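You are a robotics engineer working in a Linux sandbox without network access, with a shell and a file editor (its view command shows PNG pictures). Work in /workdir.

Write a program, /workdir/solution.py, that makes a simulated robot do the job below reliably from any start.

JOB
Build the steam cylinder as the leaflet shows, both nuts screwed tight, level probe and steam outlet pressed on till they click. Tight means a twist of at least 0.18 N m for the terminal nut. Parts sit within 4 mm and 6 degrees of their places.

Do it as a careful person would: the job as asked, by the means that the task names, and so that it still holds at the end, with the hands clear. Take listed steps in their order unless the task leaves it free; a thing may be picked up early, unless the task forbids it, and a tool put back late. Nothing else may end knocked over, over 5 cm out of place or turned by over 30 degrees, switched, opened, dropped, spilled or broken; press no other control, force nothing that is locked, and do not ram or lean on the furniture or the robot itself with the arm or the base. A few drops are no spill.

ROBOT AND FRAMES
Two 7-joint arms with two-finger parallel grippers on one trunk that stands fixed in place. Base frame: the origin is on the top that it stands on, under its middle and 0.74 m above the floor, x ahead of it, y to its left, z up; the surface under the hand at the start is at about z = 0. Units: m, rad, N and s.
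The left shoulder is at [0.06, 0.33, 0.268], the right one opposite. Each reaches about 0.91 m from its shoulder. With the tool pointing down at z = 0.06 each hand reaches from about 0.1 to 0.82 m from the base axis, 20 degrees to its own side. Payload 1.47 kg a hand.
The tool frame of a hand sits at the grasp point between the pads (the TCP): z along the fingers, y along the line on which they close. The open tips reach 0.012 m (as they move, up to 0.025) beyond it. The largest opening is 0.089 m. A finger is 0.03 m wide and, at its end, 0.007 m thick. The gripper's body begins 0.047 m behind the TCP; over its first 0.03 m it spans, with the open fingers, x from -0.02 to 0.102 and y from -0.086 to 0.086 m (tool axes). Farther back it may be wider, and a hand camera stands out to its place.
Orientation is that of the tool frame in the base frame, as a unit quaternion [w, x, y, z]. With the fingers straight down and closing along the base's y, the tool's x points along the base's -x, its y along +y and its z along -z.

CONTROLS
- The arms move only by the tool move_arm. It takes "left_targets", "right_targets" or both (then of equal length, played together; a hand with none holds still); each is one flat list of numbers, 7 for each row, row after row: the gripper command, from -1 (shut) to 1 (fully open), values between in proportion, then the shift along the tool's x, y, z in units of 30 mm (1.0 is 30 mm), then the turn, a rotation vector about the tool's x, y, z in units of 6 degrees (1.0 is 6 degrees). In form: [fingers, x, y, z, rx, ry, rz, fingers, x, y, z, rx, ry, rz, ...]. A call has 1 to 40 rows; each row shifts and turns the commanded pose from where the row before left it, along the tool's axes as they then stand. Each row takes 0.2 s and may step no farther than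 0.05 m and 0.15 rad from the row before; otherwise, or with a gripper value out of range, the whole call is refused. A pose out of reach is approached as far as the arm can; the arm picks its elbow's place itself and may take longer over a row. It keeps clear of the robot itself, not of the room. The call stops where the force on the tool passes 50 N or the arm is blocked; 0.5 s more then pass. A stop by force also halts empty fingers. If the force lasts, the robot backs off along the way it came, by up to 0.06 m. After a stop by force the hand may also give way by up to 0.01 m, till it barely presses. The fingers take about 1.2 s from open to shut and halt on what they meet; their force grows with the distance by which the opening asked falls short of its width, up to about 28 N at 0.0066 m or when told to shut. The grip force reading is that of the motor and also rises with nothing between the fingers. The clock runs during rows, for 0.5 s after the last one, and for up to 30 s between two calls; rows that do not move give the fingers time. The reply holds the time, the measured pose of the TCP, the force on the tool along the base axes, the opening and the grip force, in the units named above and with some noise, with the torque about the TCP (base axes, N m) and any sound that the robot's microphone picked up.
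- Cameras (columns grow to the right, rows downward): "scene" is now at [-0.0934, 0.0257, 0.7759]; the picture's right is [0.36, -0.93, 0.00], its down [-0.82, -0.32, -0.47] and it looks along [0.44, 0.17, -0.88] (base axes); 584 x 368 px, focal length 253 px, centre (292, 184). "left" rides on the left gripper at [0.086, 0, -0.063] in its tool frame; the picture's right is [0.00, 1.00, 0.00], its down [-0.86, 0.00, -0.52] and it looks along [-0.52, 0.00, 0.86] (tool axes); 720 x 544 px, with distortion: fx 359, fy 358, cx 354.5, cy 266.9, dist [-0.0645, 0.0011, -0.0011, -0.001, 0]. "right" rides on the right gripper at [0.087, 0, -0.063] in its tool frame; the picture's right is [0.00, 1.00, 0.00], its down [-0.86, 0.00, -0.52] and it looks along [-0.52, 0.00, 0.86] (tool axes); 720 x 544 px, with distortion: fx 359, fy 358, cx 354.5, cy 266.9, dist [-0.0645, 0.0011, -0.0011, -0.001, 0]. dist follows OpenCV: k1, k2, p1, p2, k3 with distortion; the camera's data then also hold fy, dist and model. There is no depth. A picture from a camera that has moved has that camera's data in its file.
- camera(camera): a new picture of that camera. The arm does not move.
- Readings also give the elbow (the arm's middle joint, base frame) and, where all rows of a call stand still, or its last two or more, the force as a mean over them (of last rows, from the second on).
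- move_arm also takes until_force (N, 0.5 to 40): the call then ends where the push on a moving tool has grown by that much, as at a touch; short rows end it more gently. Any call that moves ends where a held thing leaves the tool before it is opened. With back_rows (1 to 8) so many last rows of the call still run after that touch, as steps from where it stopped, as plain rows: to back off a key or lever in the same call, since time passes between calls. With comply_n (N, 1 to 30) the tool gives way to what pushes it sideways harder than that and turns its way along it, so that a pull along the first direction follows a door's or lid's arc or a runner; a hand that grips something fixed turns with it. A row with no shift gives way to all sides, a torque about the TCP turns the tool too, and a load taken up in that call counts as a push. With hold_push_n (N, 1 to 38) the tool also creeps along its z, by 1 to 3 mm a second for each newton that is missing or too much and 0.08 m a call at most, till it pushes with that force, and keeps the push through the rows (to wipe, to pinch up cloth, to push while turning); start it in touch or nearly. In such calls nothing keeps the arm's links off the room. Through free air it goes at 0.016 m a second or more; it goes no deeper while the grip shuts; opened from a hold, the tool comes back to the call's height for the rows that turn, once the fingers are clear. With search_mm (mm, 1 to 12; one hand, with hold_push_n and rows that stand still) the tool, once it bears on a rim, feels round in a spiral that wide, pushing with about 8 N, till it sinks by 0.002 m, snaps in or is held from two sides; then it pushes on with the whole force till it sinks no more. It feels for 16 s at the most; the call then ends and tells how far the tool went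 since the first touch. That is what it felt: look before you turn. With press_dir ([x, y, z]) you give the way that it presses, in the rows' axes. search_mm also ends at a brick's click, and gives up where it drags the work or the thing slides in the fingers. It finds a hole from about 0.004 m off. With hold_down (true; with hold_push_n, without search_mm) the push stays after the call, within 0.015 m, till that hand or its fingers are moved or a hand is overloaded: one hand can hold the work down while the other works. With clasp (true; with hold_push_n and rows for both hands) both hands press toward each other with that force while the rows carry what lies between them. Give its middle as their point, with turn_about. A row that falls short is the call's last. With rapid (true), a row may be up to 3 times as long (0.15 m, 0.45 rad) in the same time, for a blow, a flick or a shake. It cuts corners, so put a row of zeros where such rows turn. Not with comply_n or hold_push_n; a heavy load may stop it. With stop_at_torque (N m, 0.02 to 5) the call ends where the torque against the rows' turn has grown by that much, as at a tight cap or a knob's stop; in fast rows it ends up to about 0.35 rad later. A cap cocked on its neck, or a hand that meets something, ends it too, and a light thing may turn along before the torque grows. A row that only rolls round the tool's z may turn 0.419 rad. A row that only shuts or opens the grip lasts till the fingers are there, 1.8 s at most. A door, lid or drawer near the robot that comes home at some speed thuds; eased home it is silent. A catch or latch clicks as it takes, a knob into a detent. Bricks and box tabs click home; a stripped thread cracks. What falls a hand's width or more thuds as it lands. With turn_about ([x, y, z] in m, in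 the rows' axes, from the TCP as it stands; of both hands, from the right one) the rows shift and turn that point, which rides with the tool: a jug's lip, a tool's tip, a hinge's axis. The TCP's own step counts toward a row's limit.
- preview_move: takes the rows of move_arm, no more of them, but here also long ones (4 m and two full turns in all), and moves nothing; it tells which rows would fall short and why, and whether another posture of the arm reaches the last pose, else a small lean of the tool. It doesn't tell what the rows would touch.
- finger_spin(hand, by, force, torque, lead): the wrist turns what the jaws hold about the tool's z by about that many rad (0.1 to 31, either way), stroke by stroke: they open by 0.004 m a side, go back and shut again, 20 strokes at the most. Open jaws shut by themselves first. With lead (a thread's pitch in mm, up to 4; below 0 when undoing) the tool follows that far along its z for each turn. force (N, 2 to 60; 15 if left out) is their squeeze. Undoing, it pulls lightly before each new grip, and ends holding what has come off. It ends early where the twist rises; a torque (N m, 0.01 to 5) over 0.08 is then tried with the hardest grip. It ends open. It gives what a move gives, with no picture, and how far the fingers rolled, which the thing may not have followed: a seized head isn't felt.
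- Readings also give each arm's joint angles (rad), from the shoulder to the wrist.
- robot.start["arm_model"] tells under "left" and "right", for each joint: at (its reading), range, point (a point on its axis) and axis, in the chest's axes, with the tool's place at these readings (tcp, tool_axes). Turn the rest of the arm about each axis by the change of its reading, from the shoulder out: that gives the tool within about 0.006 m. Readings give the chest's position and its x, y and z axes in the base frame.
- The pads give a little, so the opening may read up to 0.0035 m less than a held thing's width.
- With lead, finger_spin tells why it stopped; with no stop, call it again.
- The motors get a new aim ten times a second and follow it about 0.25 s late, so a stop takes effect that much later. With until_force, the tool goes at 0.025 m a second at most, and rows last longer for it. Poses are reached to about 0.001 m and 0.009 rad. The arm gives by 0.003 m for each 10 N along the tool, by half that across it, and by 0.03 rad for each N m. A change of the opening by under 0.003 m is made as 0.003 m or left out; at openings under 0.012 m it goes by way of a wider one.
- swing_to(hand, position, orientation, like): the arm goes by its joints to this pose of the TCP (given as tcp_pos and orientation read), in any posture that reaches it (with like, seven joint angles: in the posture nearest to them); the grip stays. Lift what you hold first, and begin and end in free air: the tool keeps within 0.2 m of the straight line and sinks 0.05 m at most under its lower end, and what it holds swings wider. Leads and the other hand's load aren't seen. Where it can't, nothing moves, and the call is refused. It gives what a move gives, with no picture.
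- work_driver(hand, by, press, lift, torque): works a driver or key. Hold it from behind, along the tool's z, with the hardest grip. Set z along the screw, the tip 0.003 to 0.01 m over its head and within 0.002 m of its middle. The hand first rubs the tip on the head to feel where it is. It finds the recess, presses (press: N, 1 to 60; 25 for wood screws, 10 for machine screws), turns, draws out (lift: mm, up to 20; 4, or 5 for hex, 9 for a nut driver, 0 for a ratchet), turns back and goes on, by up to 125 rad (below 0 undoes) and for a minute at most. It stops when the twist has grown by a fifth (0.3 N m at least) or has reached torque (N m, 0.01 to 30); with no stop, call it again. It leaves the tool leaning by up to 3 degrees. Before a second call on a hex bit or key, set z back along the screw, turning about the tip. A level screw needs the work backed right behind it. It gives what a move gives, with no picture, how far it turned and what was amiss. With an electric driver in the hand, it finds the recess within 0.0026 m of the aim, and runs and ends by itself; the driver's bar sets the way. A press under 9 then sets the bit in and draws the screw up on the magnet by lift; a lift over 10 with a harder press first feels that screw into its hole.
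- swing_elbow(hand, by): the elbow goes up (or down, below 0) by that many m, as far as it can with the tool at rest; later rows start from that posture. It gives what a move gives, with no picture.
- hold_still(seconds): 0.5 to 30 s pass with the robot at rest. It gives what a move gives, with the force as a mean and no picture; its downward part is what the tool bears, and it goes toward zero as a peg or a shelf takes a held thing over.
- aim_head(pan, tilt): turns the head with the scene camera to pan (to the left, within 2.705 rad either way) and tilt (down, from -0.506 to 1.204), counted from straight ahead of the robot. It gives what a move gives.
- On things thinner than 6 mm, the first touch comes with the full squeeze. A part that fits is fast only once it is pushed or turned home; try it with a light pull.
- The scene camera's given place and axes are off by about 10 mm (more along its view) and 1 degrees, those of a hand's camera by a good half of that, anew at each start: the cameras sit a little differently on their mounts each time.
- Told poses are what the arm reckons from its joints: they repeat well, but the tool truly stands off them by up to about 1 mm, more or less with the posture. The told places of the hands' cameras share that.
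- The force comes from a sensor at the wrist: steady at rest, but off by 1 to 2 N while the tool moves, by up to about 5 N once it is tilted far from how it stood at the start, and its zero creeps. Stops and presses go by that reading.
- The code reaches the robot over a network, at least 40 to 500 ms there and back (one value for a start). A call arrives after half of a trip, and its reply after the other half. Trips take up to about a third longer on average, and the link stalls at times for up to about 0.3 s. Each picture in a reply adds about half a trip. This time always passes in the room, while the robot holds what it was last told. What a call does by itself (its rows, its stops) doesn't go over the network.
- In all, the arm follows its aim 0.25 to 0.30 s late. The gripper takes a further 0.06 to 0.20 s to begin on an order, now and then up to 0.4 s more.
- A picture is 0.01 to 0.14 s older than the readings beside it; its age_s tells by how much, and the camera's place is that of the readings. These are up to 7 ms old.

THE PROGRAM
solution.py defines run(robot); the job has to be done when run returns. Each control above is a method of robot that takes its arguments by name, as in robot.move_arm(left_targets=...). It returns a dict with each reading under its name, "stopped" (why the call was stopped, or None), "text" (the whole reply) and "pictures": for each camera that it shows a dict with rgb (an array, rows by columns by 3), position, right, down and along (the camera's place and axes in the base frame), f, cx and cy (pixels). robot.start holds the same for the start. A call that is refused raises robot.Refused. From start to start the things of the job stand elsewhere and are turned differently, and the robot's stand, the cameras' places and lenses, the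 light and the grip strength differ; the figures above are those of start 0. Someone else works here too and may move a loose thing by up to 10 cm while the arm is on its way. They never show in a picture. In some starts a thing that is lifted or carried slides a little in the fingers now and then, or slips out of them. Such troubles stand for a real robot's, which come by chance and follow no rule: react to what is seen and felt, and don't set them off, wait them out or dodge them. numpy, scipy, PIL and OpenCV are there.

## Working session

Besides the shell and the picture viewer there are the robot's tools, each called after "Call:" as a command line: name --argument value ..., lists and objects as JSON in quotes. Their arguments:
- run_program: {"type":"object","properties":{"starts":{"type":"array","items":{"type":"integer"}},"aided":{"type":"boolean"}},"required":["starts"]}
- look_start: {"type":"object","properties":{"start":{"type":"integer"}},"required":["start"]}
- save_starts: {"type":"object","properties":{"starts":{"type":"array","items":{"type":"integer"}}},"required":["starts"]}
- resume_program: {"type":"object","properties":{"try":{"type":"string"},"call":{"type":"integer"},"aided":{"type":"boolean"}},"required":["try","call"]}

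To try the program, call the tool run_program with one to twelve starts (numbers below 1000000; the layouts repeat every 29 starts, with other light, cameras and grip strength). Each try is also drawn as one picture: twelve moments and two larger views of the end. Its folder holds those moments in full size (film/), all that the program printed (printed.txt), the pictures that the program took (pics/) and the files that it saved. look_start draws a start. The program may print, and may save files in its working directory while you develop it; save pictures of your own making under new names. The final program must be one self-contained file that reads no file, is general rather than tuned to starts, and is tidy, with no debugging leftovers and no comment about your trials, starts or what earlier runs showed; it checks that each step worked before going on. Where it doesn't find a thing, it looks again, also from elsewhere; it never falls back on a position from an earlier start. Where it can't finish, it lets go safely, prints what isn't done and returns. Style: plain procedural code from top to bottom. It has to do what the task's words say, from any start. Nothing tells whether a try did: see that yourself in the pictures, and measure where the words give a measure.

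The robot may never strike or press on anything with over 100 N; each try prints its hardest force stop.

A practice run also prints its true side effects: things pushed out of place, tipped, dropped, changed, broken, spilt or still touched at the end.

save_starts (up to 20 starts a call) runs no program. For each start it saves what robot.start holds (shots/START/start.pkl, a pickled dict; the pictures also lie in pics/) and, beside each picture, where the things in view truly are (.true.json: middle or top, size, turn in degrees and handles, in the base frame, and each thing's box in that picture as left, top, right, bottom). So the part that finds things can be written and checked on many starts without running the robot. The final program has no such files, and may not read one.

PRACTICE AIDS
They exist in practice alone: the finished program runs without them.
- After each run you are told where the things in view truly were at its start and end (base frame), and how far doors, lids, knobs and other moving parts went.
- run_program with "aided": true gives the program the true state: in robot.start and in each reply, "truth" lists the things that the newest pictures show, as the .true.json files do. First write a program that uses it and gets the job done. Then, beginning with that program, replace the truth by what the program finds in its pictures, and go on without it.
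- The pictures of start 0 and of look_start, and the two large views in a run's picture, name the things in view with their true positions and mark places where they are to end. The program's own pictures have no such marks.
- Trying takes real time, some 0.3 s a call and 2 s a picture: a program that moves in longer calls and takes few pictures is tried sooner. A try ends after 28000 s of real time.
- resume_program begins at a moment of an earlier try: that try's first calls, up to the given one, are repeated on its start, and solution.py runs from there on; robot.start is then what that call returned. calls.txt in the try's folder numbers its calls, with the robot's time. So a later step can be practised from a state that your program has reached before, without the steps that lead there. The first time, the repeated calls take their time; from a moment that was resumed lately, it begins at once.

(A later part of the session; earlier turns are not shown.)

```bash
cd /workdir && wc -l src/*.py && ls runs | tail -20
```

```text
   88 src/a_head.py
  153 src/b_motion.py
  107 src/c_solids.py
   80 src/d_kit.py
  169 src/e_vision.py
  188 src/f_find.py
  219 src/g_plan.py
  204 src/h_move.py
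   88 src/i_handle.py
  209 src/j_build.py
 1505 total
021_start6
021_start9
022_start59
022_start62
022_start65
022_start68
022_start69
022_start74
023_start103
023_start106
023_start112
023_start114
023_start88
023_start90
023_start91
023_start92
023_start94
023_start97
023_start98
023_start99
```

```bash
cd /workdir && cat src/a_head.py src/b_motion.py src/c_solids.py src/d_kit.py
```

```text
"""Builds the steam cylinder from its kit, in the order of the leaflet.

Lengths are in metres and poses are 4 x 4 matrices in the base frame. Every part is
described by a few tubes and boxes; these serve both to measure its pose from the
edges in the hand cameras' pictures and to keep the grippers clear of it.
"""
from contextlib import suppress
from functools import lru_cache
from itertools import accumulate, islice, product

import cv2
import numpy as np
from scipy.ndimage import map_coordinates
from scipy.spatial.transform import Rotation

HANDS = ("left", "right")
UP = np.array([0.0, 0.0, 1.0])
FULL_OPENING = 0.0889

ROBOT = {}    # the robot, its arm model and its newest readings
AIM = {}      # commanded pose of each hand
OPENING = {}  # commanded opening of each hand
CLICKS = []   # when the microphone heard something snap home


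class Trouble(Exception):
    """A step did not go as planned."""


# ---------------------------------------------------------------- poses

def shift(x=0.0, y=0.0, z=0.0):
    pose = np.eye(4)
    pose[:3, 3] = x, y, z
    return pose


def turn(vector):
    pose = np.eye(4)
    pose[:3, :3] = cv2.Rodrigues(np.array(vector, float))[0]
    return pose


def about_z(degrees):
    return turn([0, 0, np.radians(degrees)])


def about_y(degrees):
    return turn([0, np.radians(degrees), 0])


def turn_vector(matrix):
    return cv2.Rodrigues(matrix[:3, :3])[0].ravel()


def inverse(pose):
    return np.linalg.inv(pose)


def apply(pose, points):
    return np.asarray(points) @ pose[:3, :3].T + pose[:3, 3]


def unit(vectors):
    return vectors / np.maximum(np.linalg.norm(vectors, axis=-1, keepdims=True), 1e-12)


def heading(vector):
    return np.degrees(np.arctan2(vector[1], vector[0]))


def tilt(pose):
    return np.degrees(np.arccos(np.clip(pose[2, 2], -1, 1)))


def wrapped(degrees, period=360):
    return (degrees + period / 2) % period - period / 2


def is_near(pose, other, distance, degrees):
    return (np.linalg.norm(pose[:3, 3] - other[:3, 3]) < distance
            and np.linalg.norm(turn_vector(inverse(pose) @ other)) < np.radians(degrees))


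def hand_pose(point, yaw, lean=0.0):
    """Fingers down at point, the camera looking towards yaw; lean swings the fingers that way."""
    return shift(*point) @ about_z(yaw) @ about_y(180 - lean)


# ---------------------------------------------------------------- arms

def call(control, **arguments):
    reply = getattr(ROBOT["robot"], control)(**arguments)
    ROBOT["now"].update(reply)
    if any(line.startswith("heard") and "snap" in line for line in reply["text"].splitlines()):
        CLICKS.append(reply["time_s"])
    return reply


def other_hand(hand):
    return HANDS[1 - HANDS.index(hand)]


def reading(hand, name):
    return ROBOT["now"][hand + "_" + name]


def tool_pose(hand):
    w, x, y, z = reading(hand, "orientation")
    pose = shift(*reading(hand, "tcp_pos"))
    pose[:3, :3] = Rotation.from_quat([x, y, z, w]).as_matrix()
    return pose


def arm_model(told):
    """The arm in the base frame, with each joint as a twist matrix."""
    model = {key: np.array(value, float) for key, value in told.items()}
    model["point"] += ROBOT["now"]["chest position"]
    model["tool"] = shift(*(model["tcp"] + ROBOT["now"]["chest position"]))
    model["tool"][:3, :3] = model["tool_axes"].T
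    model["twists"] = np.zeros((7, 4, 4))
    model["twists"][:, :3, :3] = np.cross(np.eye(3), model["axis"][:, None])
    model["twists"][:, :3, 3] = np.cross(model["point"], model["axis"])
    return model


def arm_chain(model, joints):
    """For each link the pose that takes it from where the model has it to where these angles put it."""
    change, twists = (joints - model["at"])[:, None, None], model["twists"]
    steps = np.eye(4) + np.sin(change) * twists + (1 - np.cos(change)) * twists @ twists
    return np.array(list(accumulate(steps, np.matmul)))


def solve_arm(model, goal, elbow):
    """Joint angles that put the tool at goal with the third joint at elbow, or None."""
    outward = apply(goal, [0, 0, -0.2]) - model["point"][0]
    joints = np.array([np.radians(heading(outward)), 0.2, elbow, 1.6, 0, 1.3, 0])
    moving = [0, 1, 3, 4, 5, 6]
    for count in range(20):
        links = arm_chain(model, joints)
        tool, twists = links[6] @ model["tool"], links @ model["twists"] @ inverse(links)
        axes = twists[:, [2, 0, 1], [1, 2, 0]]
        error = np.concatenate([goal[:3, 3] - tool[:3, 3], 0.3 * turn_vector(goal @ inverse(tool))])
        if count == 0:
            joints[6] = error[3:] @ axes[6] / 0.3
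        elif np.linalg.norm(error) < 3e-4:
            return wrapped(joints, 2 * np.pi)
        else:
            jacobian = np.hstack([(twists @ tool[:, 3])[:, :3], 0.3 * axes])[moving]
            step = np.linalg.solve(jacobian @ jacobian.T + 2e-5 * np.eye(6), jacobian @ error)
            joints[moving] += step * min(1, 0.5 / max(abs(step).max(), 1e-9))
    return None


def posture(hand, goal):
    """Joint angles that reach goal with the elbow up and well inside the limits, or None."""
    model = ROBOT["arms"][hand]
    for elbow in (0, 0.5, -0.5):
        joints = solve_arm(model, goal, elbow)
        if joints is None or joints[3] < 0.55:
            return None
        if (joints > model["range"][:, 0] + 0.08).all() and (joints < model["range"][:, 1] - 0.08).all() and joints[5] > 0.2:
            return joints
    return None


def rows_between(hand, start, goal, step):
    travel = goal[:3, 3] - start[:3, 3]
    spin = turn_vector(inverse(start) @ goal)
    count = max(1, np.ceil(np.linalg.norm(travel) / step), np.ceil(np.linalg.norm(spin) / 0.13))
    count = int(min(count, 40))
    fingers = np.clip(2 * OPENING[hand] / FULL_OPENING - 1, -1, 1)
    rows = []
    for k in range(count):
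        axes = (start @ turn(spin * k / count))[:3, :3]
        rows += [fingers, *(axes.T @ travel / count / 0.03), *(spin / count / np.radians(6))]
    return [float(value) for value in rows]


def reachable(hand, goal):
    rows = rows_between(hand, AIM[hand], goal, 0.04)
    return "every row is in reach" in ROBOT["robot"].preview_move(**{hand + "_targets": rows})["text"]


def move(hand, goal, step=0.03, **options):
    """Moves in a straight line. With options, a stop is left for the caller to judge."""
    start = AIM[hand]
    reply = call("move_arm", **{hand + "_targets": rows_between(hand, start, goal, step)}, **options)
    reached = tool_pose(hand)
    short = "out of reach" in reply["text"]
    if reply["stopped"] and "until_force" in options and not short:
        way = unit(goal[:3, 3] - start[:3, 3])
        AIM[hand] = shift(*(way * (way @ (reached[:3, 3] - goal[:3, 3])))) @ goal
    elif reply["stopped"] or short or "hold_push_n" in options:
        AIM[hand] = reached
    else:
        AIM[hand] = goal
    if short or (reply["stopped"] and not options):
        raise Trouble("the %s hand was stopped: %s" % (hand, reply["stopped"] or "out of reach"))
    return reply


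def settle(hand, goal, tip=(0, 0, 0)):
    """Trims away what the joints' friction leaves between the tool's point tip and its place at goal."""
    for _ in range(3):
        error = apply(goal, tip) - apply(tool_pose(hand), tip)
        if np.linalg.norm(error[:2]) < 0.0003:
            break
        move(hand, shift(*(0.7 * error[:2])) @ AIM[hand])


def jaws(hand, opening):
    OPENING[hand] = opening
    move(hand, AIM[hand])
    return reading(hand, "gripper_width")


def swing(hand, goal):
    """Goes by the joints to goal, through free air. False if the arm cannot take that pose."""
    joints = posture(hand, goal)
    if joints is None:
        return False
    x, y, z, w = Rotation.from_matrix(goal[:3, :3]).as_quat().tolist()
    try:
        reply = call("swing_to", hand=hand, position=goal[:3, 3].tolist(), orientation=[w, x, y, z],
                     like=joints.tolist())
    except ROBOT["robot"].Refused:
        return False
    AIM[hand] = tool_pose(hand) if reply["stopped"] else goal
    if reply["stopped"]:
        raise Trouble("the %s hand was stopped: %s" % (hand, reply["stopped"]))
    return True


def connect(robot):
    ROBOT.update(robot=robot, now=dict(robot.start), arms={})
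    for hand in HANDS:
        ROBOT["arms"][hand] = arm_model(robot.start["arm_model"][hand])
        AIM[hand] = tool_pose(hand)
        OPENING[hand] = reading(hand, "gripper_width")


# ---------------------------------------------------------------- solids

def tube(radius, bottom, top, hole=0, x=0, y=0, edges=True, name=None):
    """An upright tube, given in mm. Without edges it only hides and blocks."""
    return {"round": True, "edges": edges, "name": name, "centre": np.array([x, y, (bottom + top) / 2]) / 1000,
            "size": np.array([radius, radius, (top - bottom) / 2]) / 1000, "hole": hole / 1000}


def box(x0, x1, y0, y1, z0, z1, edges=True, name=None):
    """A box, given in mm."""
    low, high = np.array([x0, y0, z0]) / 1000, np.array([x1, y1, z1]) / 1000
    return {"round": False, "edges": edges, "name": name, "centre": (low + high) / 2, "size": abs(high - low) / 2}


def placed(solid, pose):
    """The solid moved to a pose that is upright and turned by a multiple of a right angle."""
    return dict(solid, centre=apply(pose, solid["centre"]), size=abs(pose[:3, :3]).round() @ solid["size"])


def top_of(solid):
    return solid["centre"][2] + solid["size"][2]


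def distance_to(solid, points):
    """Distance of points from a solid; below zero inside it."""
    local = points - solid["centre"]
    if solid["round"]:
        radial = np.hypot(local[:, 0], local[:, 1])
        side = radial - solid["size"][0]
        if solid["hole"]:
            side = np.maximum(side, solid["hole"] - radial)
        beyond = np.c_[side, abs(local[:, 2]) - solid["size"][2]]
    else:
        beyond = abs(local) - solid["size"]
    return np.linalg.norm(np.maximum(beyond, 0), axis=1) + np.minimum(beyond.max(axis=1), 0)


def hidden_by(solid, points, eye):
    """Which of the points the solid hides from the eye."""
    local, ray = points - solid["centre"], eye - points + 1e-9
    size = solid["size"] - 0.00015
    near, far = (-size - local) / ray, (size - local) / ray
    first, last = np.maximum(np.minimum(near, far).max(axis=1), 0), np.minimum(np.maximum(near, far).min(axis=1), 1)
    if not solid["round"] or not (first < last).any():
        return first < last
    square = (ray[:, :2] ** 2).sum(axis=1)
    middle = -(local[:, :2] * ray[:, :2]).sum(axis=1) / square
    miss = (local[:, :2] ** 2).sum(axis=1) / square - middle ** 2
    outer = np.sqrt(np.maximum(size[0] ** 2 / square - miss, 0))
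    inner = np.sqrt(np.maximum((solid["hole"] + 0.00015) ** 2 / square - miss, 0)) * (solid["hole"] > 0)
    first, last = np.maximum(first, middle - outer), np.minimum(last, middle + outer)
    return (first < last) & ((first < middle - inner) | (last > middle + inner))


def edges_of(solid, spacing, eye=None):
    """Points along a solid's edges and their directions, with a tube's outline as seen from eye."""
    size, curves = solid["size"], []

    def line(middle, axis):
        count = int(np.clip(2 * size[axis] / spacing, 1, 60))
        direction = np.tile(np.eye(3)[axis], (count, 1))
        curves.append((middle + direction * size[axis] * ((2 * np.arange(count) + 1) / count - 1)[:, None], direction))

    if solid["round"]:
        for radius in filter(None, (size[0], solid["hole"])):
            angle = np.linspace(0, 2 * np.pi, int(np.clip(6.3 * radius / spacing, 8, 100)), endpoint=False)
            spoke = np.c_[np.cos(angle), np.sin(angle), 0 * angle]
            along = np.c_[-spoke[:, 1], spoke[:, 0], 0 * angle]
            curves += [(radius * spoke + side * size[2] * UP, along) for side in (-1, 1)]
        if eye is None:
            angles = np.linspace(0, 2 * np.pi, int(np.clip(6.3 * size[0] / spacing, 4, 40)), endpoint=False)
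        else:
            towards = eye - solid["centre"]
            spread = np.arccos(min(1, size[0] / max(np.hypot(*towards[:2]), 1e-9)))
            angles = np.radians(heading(towards)) + np.array([-spread, spread] if spread else [])
        for angle in angles:
            line(size[0] * np.array([np.cos(angle), np.sin(angle), 0]), 2)
    else:
        for axis in range(3):
            for signs in ((0, -1, -1), (0, -1, 1), (0, 1, -1), (0, 1, 1)):
                line(size * np.roll(signs, axis), axis)
    points, directions = map(np.vstack, zip(*curves))
    return points + solid["centre"], directions


def finger_reach(opening):
    """How far the fingertips stand beyond the TCP; they move on an arc."""
    return np.sqrt(0.055 ** 2 - (opening / 2 - 0.009) ** 2) - 0.03004


def fingers(opening, closing_to=None):
    """Both fingers in the tool's frame; with closing_to, the room that they sweep."""
    narrow = opening if closing_to is None else closing_to
    inner, outer, tip = 500 * narrow, 500 * opening, 1000 * finger_reach(narrow)
    solids = []
    for side in (-1, 1):
        solids += [box(-15, 15, side * inner, side * (outer + 7), tip - 10, tip),
                   box(-15, 15, side * inner, side * (outer + 13), tip - 44, tip - 10),
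                   box(-15, 15, side * (inner + 2), side * (outer + 26), tip - 56, tip - 44),
                   box(-15, 15, side * (inner + 2), side * (outer + 47), -92, tip - 56)]
    return solids


HAND_BODY = [box(-25, 25, -53, 53, -80, -44), box(-37, 37, -53, 53, -150, -80), box(-54, -30, -16, 16, -120, -78),
             box(66, 104, -16, 16, -98, -53), box(30, 66, -8, 8, -125, -78), tube(54, -178, -150), tube(42, -290, -178)]


# ---------------------------------------------------------------- the kit

BOARD_TOP = 0.012
ELECTRODE_STANDS = ((0.075, -0.162, 0.11), (0.075, -0.227, 0.11))

# Solids in mm. The board and the shell count z from the table, each part from its own bottom.
SOLIDS = {
    "board": [box(-170, 170, -420, 420, 0, 12), tube(11, 12, 48, x=-35, y=-290)]
    + [box(33, 117, y - 9.5, y + 9.5, 12, 50) for y in (-162, -227)]
    + [box(-164, -6, y - 5, y + 5, 12, 22) for y in (165, 215)]
    + [box(-146, -114, y - 4, y + 4, 12, 22) for y in (-30, 30)]
    + [tube(7, 12, 21, x=-35, y=y) for y in (-160, -220)]
    + [box(-80, 80, -80, 80, 12, 20, edges=False)],
    "shell": [tube(80.7, 133, 149, hole=76.1, name="rim"), tube(76.4, 131, 137.4, hole=68),
              tube(18.9, 24, 43.2, hole=15.7, name="socket"),
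              box(-34.5, 34.5, 44.1, 56, 24, 53.5, name="slot"), box(-34.5, 34.5, -56, -44.1, 24, 53.5, name="slot"),
              tube(74, 12, 132, hole=67.5, edges=False), tube(68, 12, 24, edges=False)],
    "strainer": [tube(15.1, 2.5, 85.5), tube(6.4, 85.5, 107, name="peg"), tube(13, 0, 2.5, edges=False)],
    "electrode": [tube(6.65, 78.5, 117.2, name="collar"), tube(2.85, 117.2, 159.4, name="stud"), box(-1.1, 1.1, -30, 30, 0, 86.4)],
    "bar": [box(-13, 13, -63, 63, 0, 10)] + [tube(9.4, 9.9, 10, y=y) for y in (-50, 0, 50)],
    "gasket": [tube(75.5, 0, 4.9, hole=68.8)],
    "lid": [tube(75.6, 0, 5.6), tube(12, 5.6, 24, hole=8.8, name="boss"), tube(8.9, 5.6, 13.7, hole=4.8, x=-48, name="boss")]
    + [tube(10.8, 5.6, 19.6, hole=3.4, y=y) for y in (-50, 50)],
    "washer": [tube(12, 0, 4.7, hole=3.7)],
    "nut": [tube(12.8, 4, 14, hole=3.05), tube(7, 0, 4, hole=3.05)],
    "probe": [tube(8, 34.5, 55.8), tube(2.4, 0.3, 34.5)],
    "outlet": [tube(16.9, 15, 18.5, hole=8.5), tube(16.7, 0, 15, hole=13.2), tube(11.4, 18.5, 45.8, hole=8.5)],
}

SYMMETRY = {"bar": 180, "electrode": 180, "lid": 360}  # the other parts are round

# Colour against the shell's white, as ranges of log(red / green), log(blue / green) and log(green).
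COLOURS = {
    "strainer": ((-2.0, -0.3), (-2.0, -0.15), (-3.0, 0.3)),
    "bar": ((0.38, 0.72), (-2.0, -0.38), (-1.3, 0.1)),
    "gasket": ((0.55, 2.0), (-0.45, 0.1), (-2.2, -0.3)),
    "lid": ((-0.07, 0.07), (-0.07, 0.07), (-0.36, 0.6)),
    "washer": ((-0.1, 0.12), (-0.08, 0.2), (-2.8, -1.05)),
    "nut": ((0.05, 0.42), (-1.5, -0.5), (-2.0, 0.6)),
    "probe": ((0.05, 0.42), (-5.0, -0.75), (-1.6, 0.5)),
    "outlet": ((-0.4, -0.04), (0.06, 0.4), (-3.0, -0.4)),
}

# Inner and outer radius of the patch of colour that a part makes from above.
PATCHES = {"strainer": (0, 0.018), "bar": (0, 0.05), "gasket": (0.066, 0.078), "lid": (0, 0.072),
           "washer": (0, 0.012), "nut": (0, 0.012), "probe": (0, 0.01), "outlet": (0, 0.018)}

# How a part can lie, as tilt and the step in which to try headings; then the tilts it takes across an edge.
RESTS = {
    "strainer": (((0, 360), (90, 6)), ()),
    "electrode": (((94, 5),), ()),
    "bar": (((0, 5),), ()),
    "gasket": (((0, 360),), ()),
    "lid": (((0, 6),), ()),
    "washer": (((0, 360),), ()),
    "nut": (((0, 360), (180, 360), (90, 20)), ((62, 20), (118, 20), (25, 30), (155, 30))),
    "probe": (((90, 10),), ((77, 10), (103, 10))),
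    "outlet": (((101, 12), (0, 360), (180, 360)), ((77, 12), (125, 12))),
}


# The leaflet's order: each part with the place of its bottom in the cylinder's frame, in mm, and its turn.
STEPS = [("strainer", 0, 0, 24, 0), ("electrode", 0, 50, 24, 90), ("electrode", 0, -50, 24, 90), ("bar", 0, 0, 112, 0),
         ("gasket", 0, 0, 137, 0), ("lid", 0, 0, 142, 0), ("washer", 0, 50, 162, 0), ("washer", 0, -50, 162, 0),
         ("nut", 0, 50, 167, 0), ("nut", 0, -50, 167, 0), ("probe", -48, 0, 122, 0), ("outlet", 0, 0, 150, 0)]

# How high above its place a part is let go.
LET_GO = {"gasket": 0.0115, "nut": 0.006, "probe": 0.023, "outlet": 0.001}

# How high above its first guide a part is held for a last look, where it can slide far in the fingers.
HOVER = {"electrode": 0.036}

# What a part has to find on its way down, from the top.
GUIDES = {"strainer": ("socket",), "electrode": ("slot",), "bar": ("stud", "collar", "peg"), "gasket": ("rim",),
          "lid": ("stud", "rim"), "washer": ("stud",), "nut": ("stud",), "probe": ("boss",), "outlet": ("boss",)}

PINS = ("stud", "collar", "peg")  # these may lean

NUT_WIDTH, PITCH, TIGHT_TORQUE = 0.0256, 0.001, 0.25
```

```bash
cd /workdir && cat src/e_vision.py src/f_find.py
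```

```text
# ---------------------------------------------------------------- measuring in pictures

MOUNT = {hand: np.eye(4) for hand in HANDS}  # true camera pose in the frame of the told one
WHITE = {}                                   # the shell's colour as each camera sees it


def edge_field(image, blur):
    """For each pixel a complex number: twice the angle of the edge there, and how clear it is."""
    smooth = cv2.GaussianBlur(image, (0, 0), blur)
    across, down = cv2.Sobel(smooth, -1, 1, 0) / 8, cv2.Sobel(smooth, -1, 0, 1) / 8
    xx, yy, xy = (cv2.GaussianBlur(p.sum(axis=2), (0, 0), blur) for p in (across ** 2, down ** 2, across * down))
    floor = (0.035 * smooth.mean(axis=2) + 1.5) ** 2 / blur
    return ((xx - yy + 2j * xy) / (xx + yy + floor)).astype(np.complex64)


def make_view(hand, picture, tool, opening):
    told = shift(*picture["position"])
    told[:3, :3] = Rotation.from_matrix(np.array([picture[k] for k in ("right", "down", "along")]).T).as_matrix()
    image = picture["rgb"].astype(np.float32)
    return {"hand": hand, "told": told, "tool": tool, "opening": opening, "lens": picture,
            "image": cv2.GaussianBlur(image, (0, 0), 0.7), "sharp": edge_field(image, 0.8), "soft": edge_field(image, 1.6)}


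def look(hand):
    picture = call("camera", camera=hand)["pictures"][hand]
    return make_view(hand, picture, tool_pose(hand), reading(hand, "gripper_width"))


def camera_pose(view):
    return view["told"] @ MOUNT[view["hand"]]


def project(view, points):
    """Pixels of points given in the camera's frame."""
    lens = view["lens"]
    k1, k2, p1, p2, k3 = lens["dist"]
    depth = np.maximum(points[..., 2], 1e-3)
    x, y = points[..., 0] / depth, points[..., 1] / depth
    square = np.minimum(x * x + y * y, 3)
    gain = 1 + square * (k1 + square * (k2 + square * k3))
    return np.stack([lens["f"] * (x * gain + 2 * p1 * x * y + p2 * (square + 2 * x * x)) + lens["cx"],
                     lens["fy"] * (y * gain + p1 * (square + 2 * y * y) + 2 * p2 * x * y) + lens["cy"]], axis=-1)


def in_picture(view, pixels):
    rows, columns = view["sharp"].shape
    return (pixels[..., 0] > 3) & (pixels[..., 0] < columns - 4) & (pixels[..., 1] > 3) & (pixels[..., 1] < rows - 4)


def in_sight(view, points, others):
    """Which base frame points are neither outside the picture nor behind the fingers or the others."""
    camera = camera_pose(view)
    seen = in_picture(view, project(view, apply(inverse(camera), points)))
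    for solids, pose in [(fingers(view["opening"] + 0.0005), view["tool"])] + others:
        back = inverse(pose)
        local, eye = apply(back, points[seen]), apply(back, camera[:3, 3])
        seen[seen] = ~np.any([hidden_by(solid, local, eye) for solid in solids], axis=0)
    return seen


def outline(view, solids, pose, others):
    """The body's edge points that the view shows, in the body's frame, and the edges' normals in the picture."""
    camera = camera_pose(view)
    eye = apply(inverse(pose), camera[:3, 3])
    spacing = 4 * np.linalg.norm(eye - solids[0]["centre"]) / view["lens"]["f"]
    points, directions = map(np.vstack, zip(*[edges_of(s, spacing, eye) for s in solids if s["edges"]]))
    seen = in_sight(view, apply(pose, points), [(solids, pose)] + others)
    points, directions = points[seen], directions[seen]
    to_camera = inverse(camera) @ pose
    along = unit(project(view, apply(to_camera, points + 1e-4 * directions)) - project(view, apply(to_camera, points)))
    return points, np.c_[-along[:, 1], along[:, 0]]


def sample(image, pixels):
    column, row = np.moveaxis(np.rint(pixels).astype(int), -1, 0)
    return image[np.clip(row, 0, image.shape[0] - 1), np.clip(column, 0, image.shape[1] - 1)]


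def colours_at(view, points):
    return sample(view["image"], project(view, apply(inverse(camera_pose(view)), points)))


def agreement(view, field, pixels, normals):
    """Per point, from -1 to 1: whether the picture has an edge there that runs the same way."""
    return (sample(view[field], pixels) * (normals[:, 0] - 1j * normals[:, 1]) ** 2).real * in_picture(view, pixels)


def scan(views, solids, pose, span, others, plane=np.eye(3)[:2]):
    """Slides the body in the plane, up to span either way, to where its edges match best. Gives score and pose."""
    nearest = min(np.linalg.norm(camera_pose(view)[:3, 3] - pose[:3, 3]) for view in views)
    steps = np.linspace(-span, span, 2 * int(span / (0.008 * nearest)) + 3)
    offsets = np.stack(np.meshgrid(steps, steps), axis=-1).reshape(-1, 2) @ plane
    total, count = 0, 5
    for view in views:
        points, normals = outline(view, solids, pose, others)
        keep = slice(None, None, 1 + len(points) // 150)
        back = inverse(camera_pose(view))
        moved = apply(back @ pose, points[keep]) + (offsets @ back[:3, :3].T)[:, None]
        total = total + agreement(view, "soft", project(view, moved), normals[keep]).sum(axis=1)
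        count += len(points[keep])
    best = np.argmax(total)
    return total[best] / count, shift(*offsets[best]) @ pose


def nearest_edges(view, pixels, normals, reach):
    """How far along each normal the picture's edge lies, and how much to trust it."""
    steps = np.arange(-reach - 1, reach + 1.01, 0.5)
    places = pixels[:, None] + steps[:, None] * normals[:, None]
    profile = np.stack([map_coordinates(view["image"][..., k], [places[..., 1], places[..., 0]], order=1, mode="nearest")
                        for k in range(3)], axis=-1)
    slope = np.linalg.norm(profile[:, 2:] - profile[:, :-2], axis=2)
    before, at, after, steps = slope[:, :-2], slope[:, 1:-1], slope[:, 2:], steps[2:-2]
    merit = np.sqrt(at) * (at > before) * (at >= after) * np.exp(-(steps / reach) ** 2)
    pick = np.arange(len(pixels)), np.argmax(merit, axis=1)
    bend = np.minimum(before[pick] - 2 * at[pick] + after[pick], -1e-6)
    found = steps[pick[1]] + np.clip(0.25 * (before[pick] - after[pick]) / bend, -0.3, 0.3)
    clear = agreement(view, "sharp", pixels + found[:, None] * normals, normals)
    return found, np.maximum(clear, 0) * (merit[pick] > 0)


def adjust(views, things, poses_for, spreads, others, reaches=(5, 3, 2, 2)):
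    """Finds the values, each within about its spread of zero, for which the things' edges fit the views.

    Each thing is a list of solids, and poses_for(values, view) lists their poses. Gives the values and a score up to 1.
    """
    spreads = np.array(spreads, float)
    scaled, score = np.zeros(len(spreads)), 0.0
    for reach in reaches:
        gaps, trusts, slopes = [], [], []
        for view in views:
            back = inverse(camera_pose(view))
            placed = list(zip(things, poses_for(scaled * spreads, view)))
            varied = [poses_for((scaled + 0.01 * way) * spreads, view) for way in np.eye(len(spreads))]
            for k, (solids, pose) in enumerate(placed):
                points, normals = outline(view, solids, pose, others + placed[:k] + placed[k + 1:])
                pixels = project(view, apply(back @ pose, points))
                gap, trust = nearest_edges(view, pixels, normals, reach)
                gaps.append(gap)
                trusts.append(trust)
                slopes.append(np.stack([((project(view, apply(back @ poses[k], points)) - pixels) * normals).sum(axis=1) / 0.01
                                        for poses in varied], axis=1))
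        gaps, trusts, slopes = np.concatenate(gaps), np.concatenate(trusts), np.vstack(slopes)
        step = np.zeros(len(spreads))
        for _ in range(6):
            weights = trusts / (1 + ((gaps - slopes @ step) / (0.3 * reach)) ** 2)
            step = np.linalg.solve((slopes.T * weights) @ slopes + np.eye(len(spreads)), (slopes.T * weights) @ gaps - scaled)
        scaled = scaled + step
        score = (trusts * np.exp(-((gaps - slopes @ step) / 0.9) ** 2)).sum() / (len(gaps) + 5)
    return scaled * spreads, score


def nudge(values):
    """The pose for three shifts and three turns."""
    return shift(*values[:3]) @ turn(values[3:6])


def refine(views, solids, pose, spreads, others, frame=None):
    """Fits a body's pose; spreads are three shifts in mm and three turns in degrees, along the frame's axes."""
    frame = shift(*apply(pose, solids[0]["centre"])) if frame is None else frame
    rest = inverse(frame) @ pose
    spreads = np.r_[np.array(spreads[:3]) / 1000, np.radians(spreads[3:])]
    values, score = adjust(views, [solids], lambda values, view: [frame @ nudge(values) @ rest], spreads, others)
    return score, frame @ nudge(values) @ rest


def follow(views, solids, pose, span, spreads, others):
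    """Finds a body that has shifted sideways by up to span. Gives score and pose."""
    return refine(views, solids, scan(views, solids, pose, span, others)[1], spreads, others)

# ---------------------------------------------------------------- finding the parts

SCENE = {"board": None, "shell": None}  # their poses
BUILT = []   # solids of the cylinder as far as it is built
LOOSE = []   # the parts still to be fitted: {"kind", "pose"}


def bodies(without=None):
    """Everything known that can hide or obstruct a part, as solids and pose."""
    return [(BUILT, SCENE["shell"]), (SOLIDS["board"], SCENE["board"])] + [
        (SOLIDS[part["kind"]], part["pose"]) for part in LOOSE if part is not without]


def surface(solids, spacing=0.004):
    return np.vstack([edges_of(solid, spacing)[0] for solid in solids])


def middle(kind, pose):
    return apply(pose, SOLIDS[kind][0]["centre"])


def blockers(views, point, reach, without=None):
    """Those solids that lie near enough to the lines of sight to hide something within reach of the point."""
    lines = np.vstack([np.linspace(point, camera_pose(view)[:3, 3], 40) for view in views])
    near = [([solid for solid in solids if distance_to(solid, apply(inverse(pose), lines)).min() < reach + 0.006], pose)
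            for solids, pose in bodies(without)]
    return [body for body in near if body[0]]


def coloured(view, kind, points):
    red, green, blue = np.log((colours_at(view, points) + 1) / WHITE[view["hand"]]).T
    return np.all([(value > low) & (value < high)
                   for value, (low, high) in zip((red - green, blue - green, green), COLOURS[kind])], axis=0)


def colour_share(views, kind, pose, others):
    """How much of the part, if it stood at this pose, would show its colour."""
    core = dict(SOLIDS[kind][0])
    core["size"] = np.maximum(core["size"] - 0.003, 0.001)
    if core["round"] and core["hole"]:
        core["hole"] += 0.003
    points = apply(pose, surface([core]))
    hits = np.concatenate([coloured(view, kind, points[in_sight(view, points, others)]) for view in views])
    return hits.sum() / (len(hits) + 1)


def resting(kind, point, level, part_tilt, part_heading):
    """The pose of a part that rests on this level with its middle over the point."""
    pose = about_z(part_heading) @ about_y(part_tilt)
    lowest = apply(pose, surface(SOLIDS[kind], 0.002))[:, 2].min()
    return shift(*(point[:2] - middle(kind, pose)[:2]), level - lowest) @ pose


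def levels_near(point):
    """Heights of the surfaces near the point that a part could rest on."""
    local = apply(inverse(SCENE["board"]), point)
    levels = [top_of(solid) for solid in SOLIDS["board"] if solid["edges"]
              and distance_to(solid, np.array([[*local[:2], solid["centre"][2]]]))[0] < 0.03]
    if (abs(local[:2]) > SOLIDS["board"][0]["size"][:2] - 0.02).any():
        levels.append(0.0)
    return sorted(set(np.round(levels, 4)))


def rests_near(kind, point):
    """Poses in which the part could rest near the point, each with how far its fit may stray in mm and degrees."""
    stands = apply(SCENE["board"], ELECTRODE_STANDS)
    if kind == "electrode" and np.linalg.norm(stands[:, :2] - point[:2], axis=1).min() < 0.012:
        stand = shift(*point[:2], BOARD_TOP) @ about_z(heading(SCENE["board"][:3, 1]))
        return [(stand @ about_y(lean), (3, 3, 0.5, 1, 0.3, 1)) for lean in np.arange(-2.4, 2.5, 0.8)]
    level_rests, edge_rests = RESTS[kind]
    levels, rests, axis = levels_near(point), [], shift(*point[:2])
    for level in levels:
        for part_tilt, step in level_rests + (edge_rests if level < levels[-1] else ()):
            first = resting(kind, point, level, part_tilt, 0)
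            spreads = (3, 3, 0.7, 0.1, 0.1, 4) if (part_tilt, step) in level_rests else (3, 3, 2, 5, 5, 5)
            rests += [(axis @ about_z(angle) @ inverse(axis) @ first, spreads) for angle in range(0, SYMMETRY.get(kind, 360), step)]
    return rests


def support_gap(kind, pose):
    """How far the part, at this pose, would float above the board and the table; below zero it would sink into them."""
    points = apply(inverse(SCENE["board"]) @ pose, surface(SOLIDS[kind], 0.003))
    solids = [solid for solid in SOLIDS["board"] if solid["edges"]]
    return min(points[:, 2].min(), *(distance_to(solid, points).min() for solid in solids))


def by_colour(views, kind, fit, others):
    """The fit, with its score lowered where its colour is wrong."""
    score, pose = fit
    return score * (min(1, 0.3 + 1.4 * colour_share(views, kind, pose, others)) if kind in COLOURS else 1), pose


def judged(views, kind, fit, others):
    """The fit of a loose part, with its score lowered where its colour or its support is wrong."""
    score, pose = by_colour(views, kind, fit, others)
    if kind != "electrode" or tilt(pose) > 10:
        score *= np.exp(-(max(0, abs(support_gap(kind, pose)) - 0.0015) / 0.003) ** 2)
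    return score, pose


def best(fits):
    return max(fits, key=lambda fit: fit[0])


def identify(views, kind, point, span, without=None):
    """Finds how a part lies within span of the point. Gives score and pose."""
    views = [view for view in views if in_picture(view, project(view, apply(inverse(camera_pose(view)), point)))]
    if not views:
        return 0.0, None
    views = sorted(views, key=lambda view: np.linalg.norm(camera_pose(view)[:3, 3] - point))[:3]
    solids = SOLIDS[kind]
    others = blockers(views, point, span + np.linalg.norm(surface(solids) - solids[0]["centre"], axis=1).max(), without)
    rough = sorted((scan(views, solids, pose, span, others) + (spreads,) for pose, spreads in rests_near(kind, point)),
                   key=lambda fit: -fit[0])
    likely = sorted((judged(views, kind, fit[:2], others) + fit[2:] for fit in rough[:24]), key=lambda fit: -fit[0])
    return best(judged(views, kind, refine(views, solids, pose, spreads, others), others) for _, pose, spreads in likely[:6])


def patches(views, kind, count):
    """The places on and round the board where the kind's colour is thickest."""
    cell = 0.0025
    x, y = np.meshgrid(np.arange(-0.3, 0.32, cell), np.arange(-0.445, 0.445, cell))
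    points = apply(SCENE["board"], np.c_[x.ravel(), y.ravel(), np.full(x.size, 0.024)])
    for view in views:
        view.setdefault("ground", in_sight(view, points, [(SOLIDS["shell"], SCENE["shell"])]))
    votes = sum(coloured(view, kind, points) & view["ground"] for view in views) / (sum(view["ground"] for view in views) + 0.3)
    inner, outer = PATCHES[kind]
    steps = np.arange(-int(1.6 * outer / cell), int(1.6 * outer / cell) + 1) * cell
    radius = np.hypot(steps, steps[:, None])
    inside, around = (radius >= inner) & (radius <= outer), radius > 1.3 * outer
    strength = cv2.filter2D(votes.reshape(x.shape), -1, inside / inside.sum() - 0.7 * around / around.sum()).ravel()
    found = []
    while len(found) < count and strength.max() > 0.06:
        found.append(points[np.argmax(strength)])
        strength[np.linalg.norm(points - found[-1], axis=1) < 2 * outer] = 0
    return found


def leads(views, kind, count):
    """Scores and poses of what looks like such a part in these views, best first."""
    places = list(apply(SCENE["board"], ELECTRODE_STANDS)) if kind == "electrode" else patches(views, kind, count + 3)
    span = 0.004 if kind == "electrode" else 0.02 if kind in ("strainer", "bar") else 0.012
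    found = []
    for score, pose in sorted((identify(views, kind, place, span) for place in places), key=lambda fit: -fit[0]):
        if score > 0.08 and all(np.linalg.norm(middle(kind, pose) - middle(kind, other)) > 0.015 for _, other in found):
            found.append((score, pose))
    return found


def find_shell(views):
    """Searches the whole work area for the shell's rim. Gives score and pose."""
    return best(scan(views, SOLIDS["shell"][:2], shift(x, y), 0.04, [])
                for x in np.arange(0.24, 0.53, 0.07) for y in np.arange(-0.2, 0.45, 0.07))


def fit_mount(hand, views, names):
    """Adjusts how the camera sits on the hand, together with the named things' places. Gives the score."""
    def poses(values):
        return [SCENE[name] @ nudge([x, y, 0, 0, 0, angle]) for name, (x, y, angle) in zip(names, values[6:].reshape(-1, 3))]

    def poses_for(values, view):
        return camera_pose(view) @ inverse(nudge(values)) @ inverse(camera_pose(view)) @ poses(values)

    spreads = [0.004] * 3 + [0.01] * 3 + [0.003, 0.003, 0.03] * len(names)
    values, score = adjust(views, [SOLIDS[name] for name in names], poses_for, spreads, [], (5, 4, 3, 3, 2, 2))
    MOUNT[hand] = MOUNT[hand] @ nudge(values)
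    SCENE.update(zip(names, poses(values)))
    return score


def calibrate(hand, round_views, far_views):
    """Measures the camera's mount, the shell and the board, from views all round the shell and others. Gives the score."""
    rows, places = [], []
    for view in round_views:
        _, pose = best(scan([view], SOLIDS["shell"], shift(z=z) @ SCENE["shell"], 0.024, []) for z in np.linspace(-0.016, 0.016, 9))
        places.append(pose[:3, 3])
        rows.append(np.c_[-camera_pose(view)[:3, :3], np.eye(3)[:, :2]])
    rough = np.linalg.lstsq(np.vstack(rows), np.concatenate(places), rcond=None)[0]
    MOUNT[hand] = MOUNT[hand] @ shift(*rough[:3])
    SCENE["shell"] = shift(*rough[3:])
    score = fit_mount(hand, round_views, ["shell"])
    _, SCENE["board"] = best(scan(round_views, SOLIDS["board"], SCENE["shell"] @ about_z(angle), 0.006, [(SOLIDS["shell"], SCENE["shell"])])
                             for angle in np.arange(-5, 5.1, 0.5))
    fit_mount(hand, round_views + far_views, ["shell", "board"])
    rim = apply(SCENE["shell"], edges_of(tube(78.4, 148.9, 149), 0.01)[0])
    WHITE[hand] = np.median(np.vstack([colours_at(view, rim) for view in round_views]), axis=0)
    return score
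```

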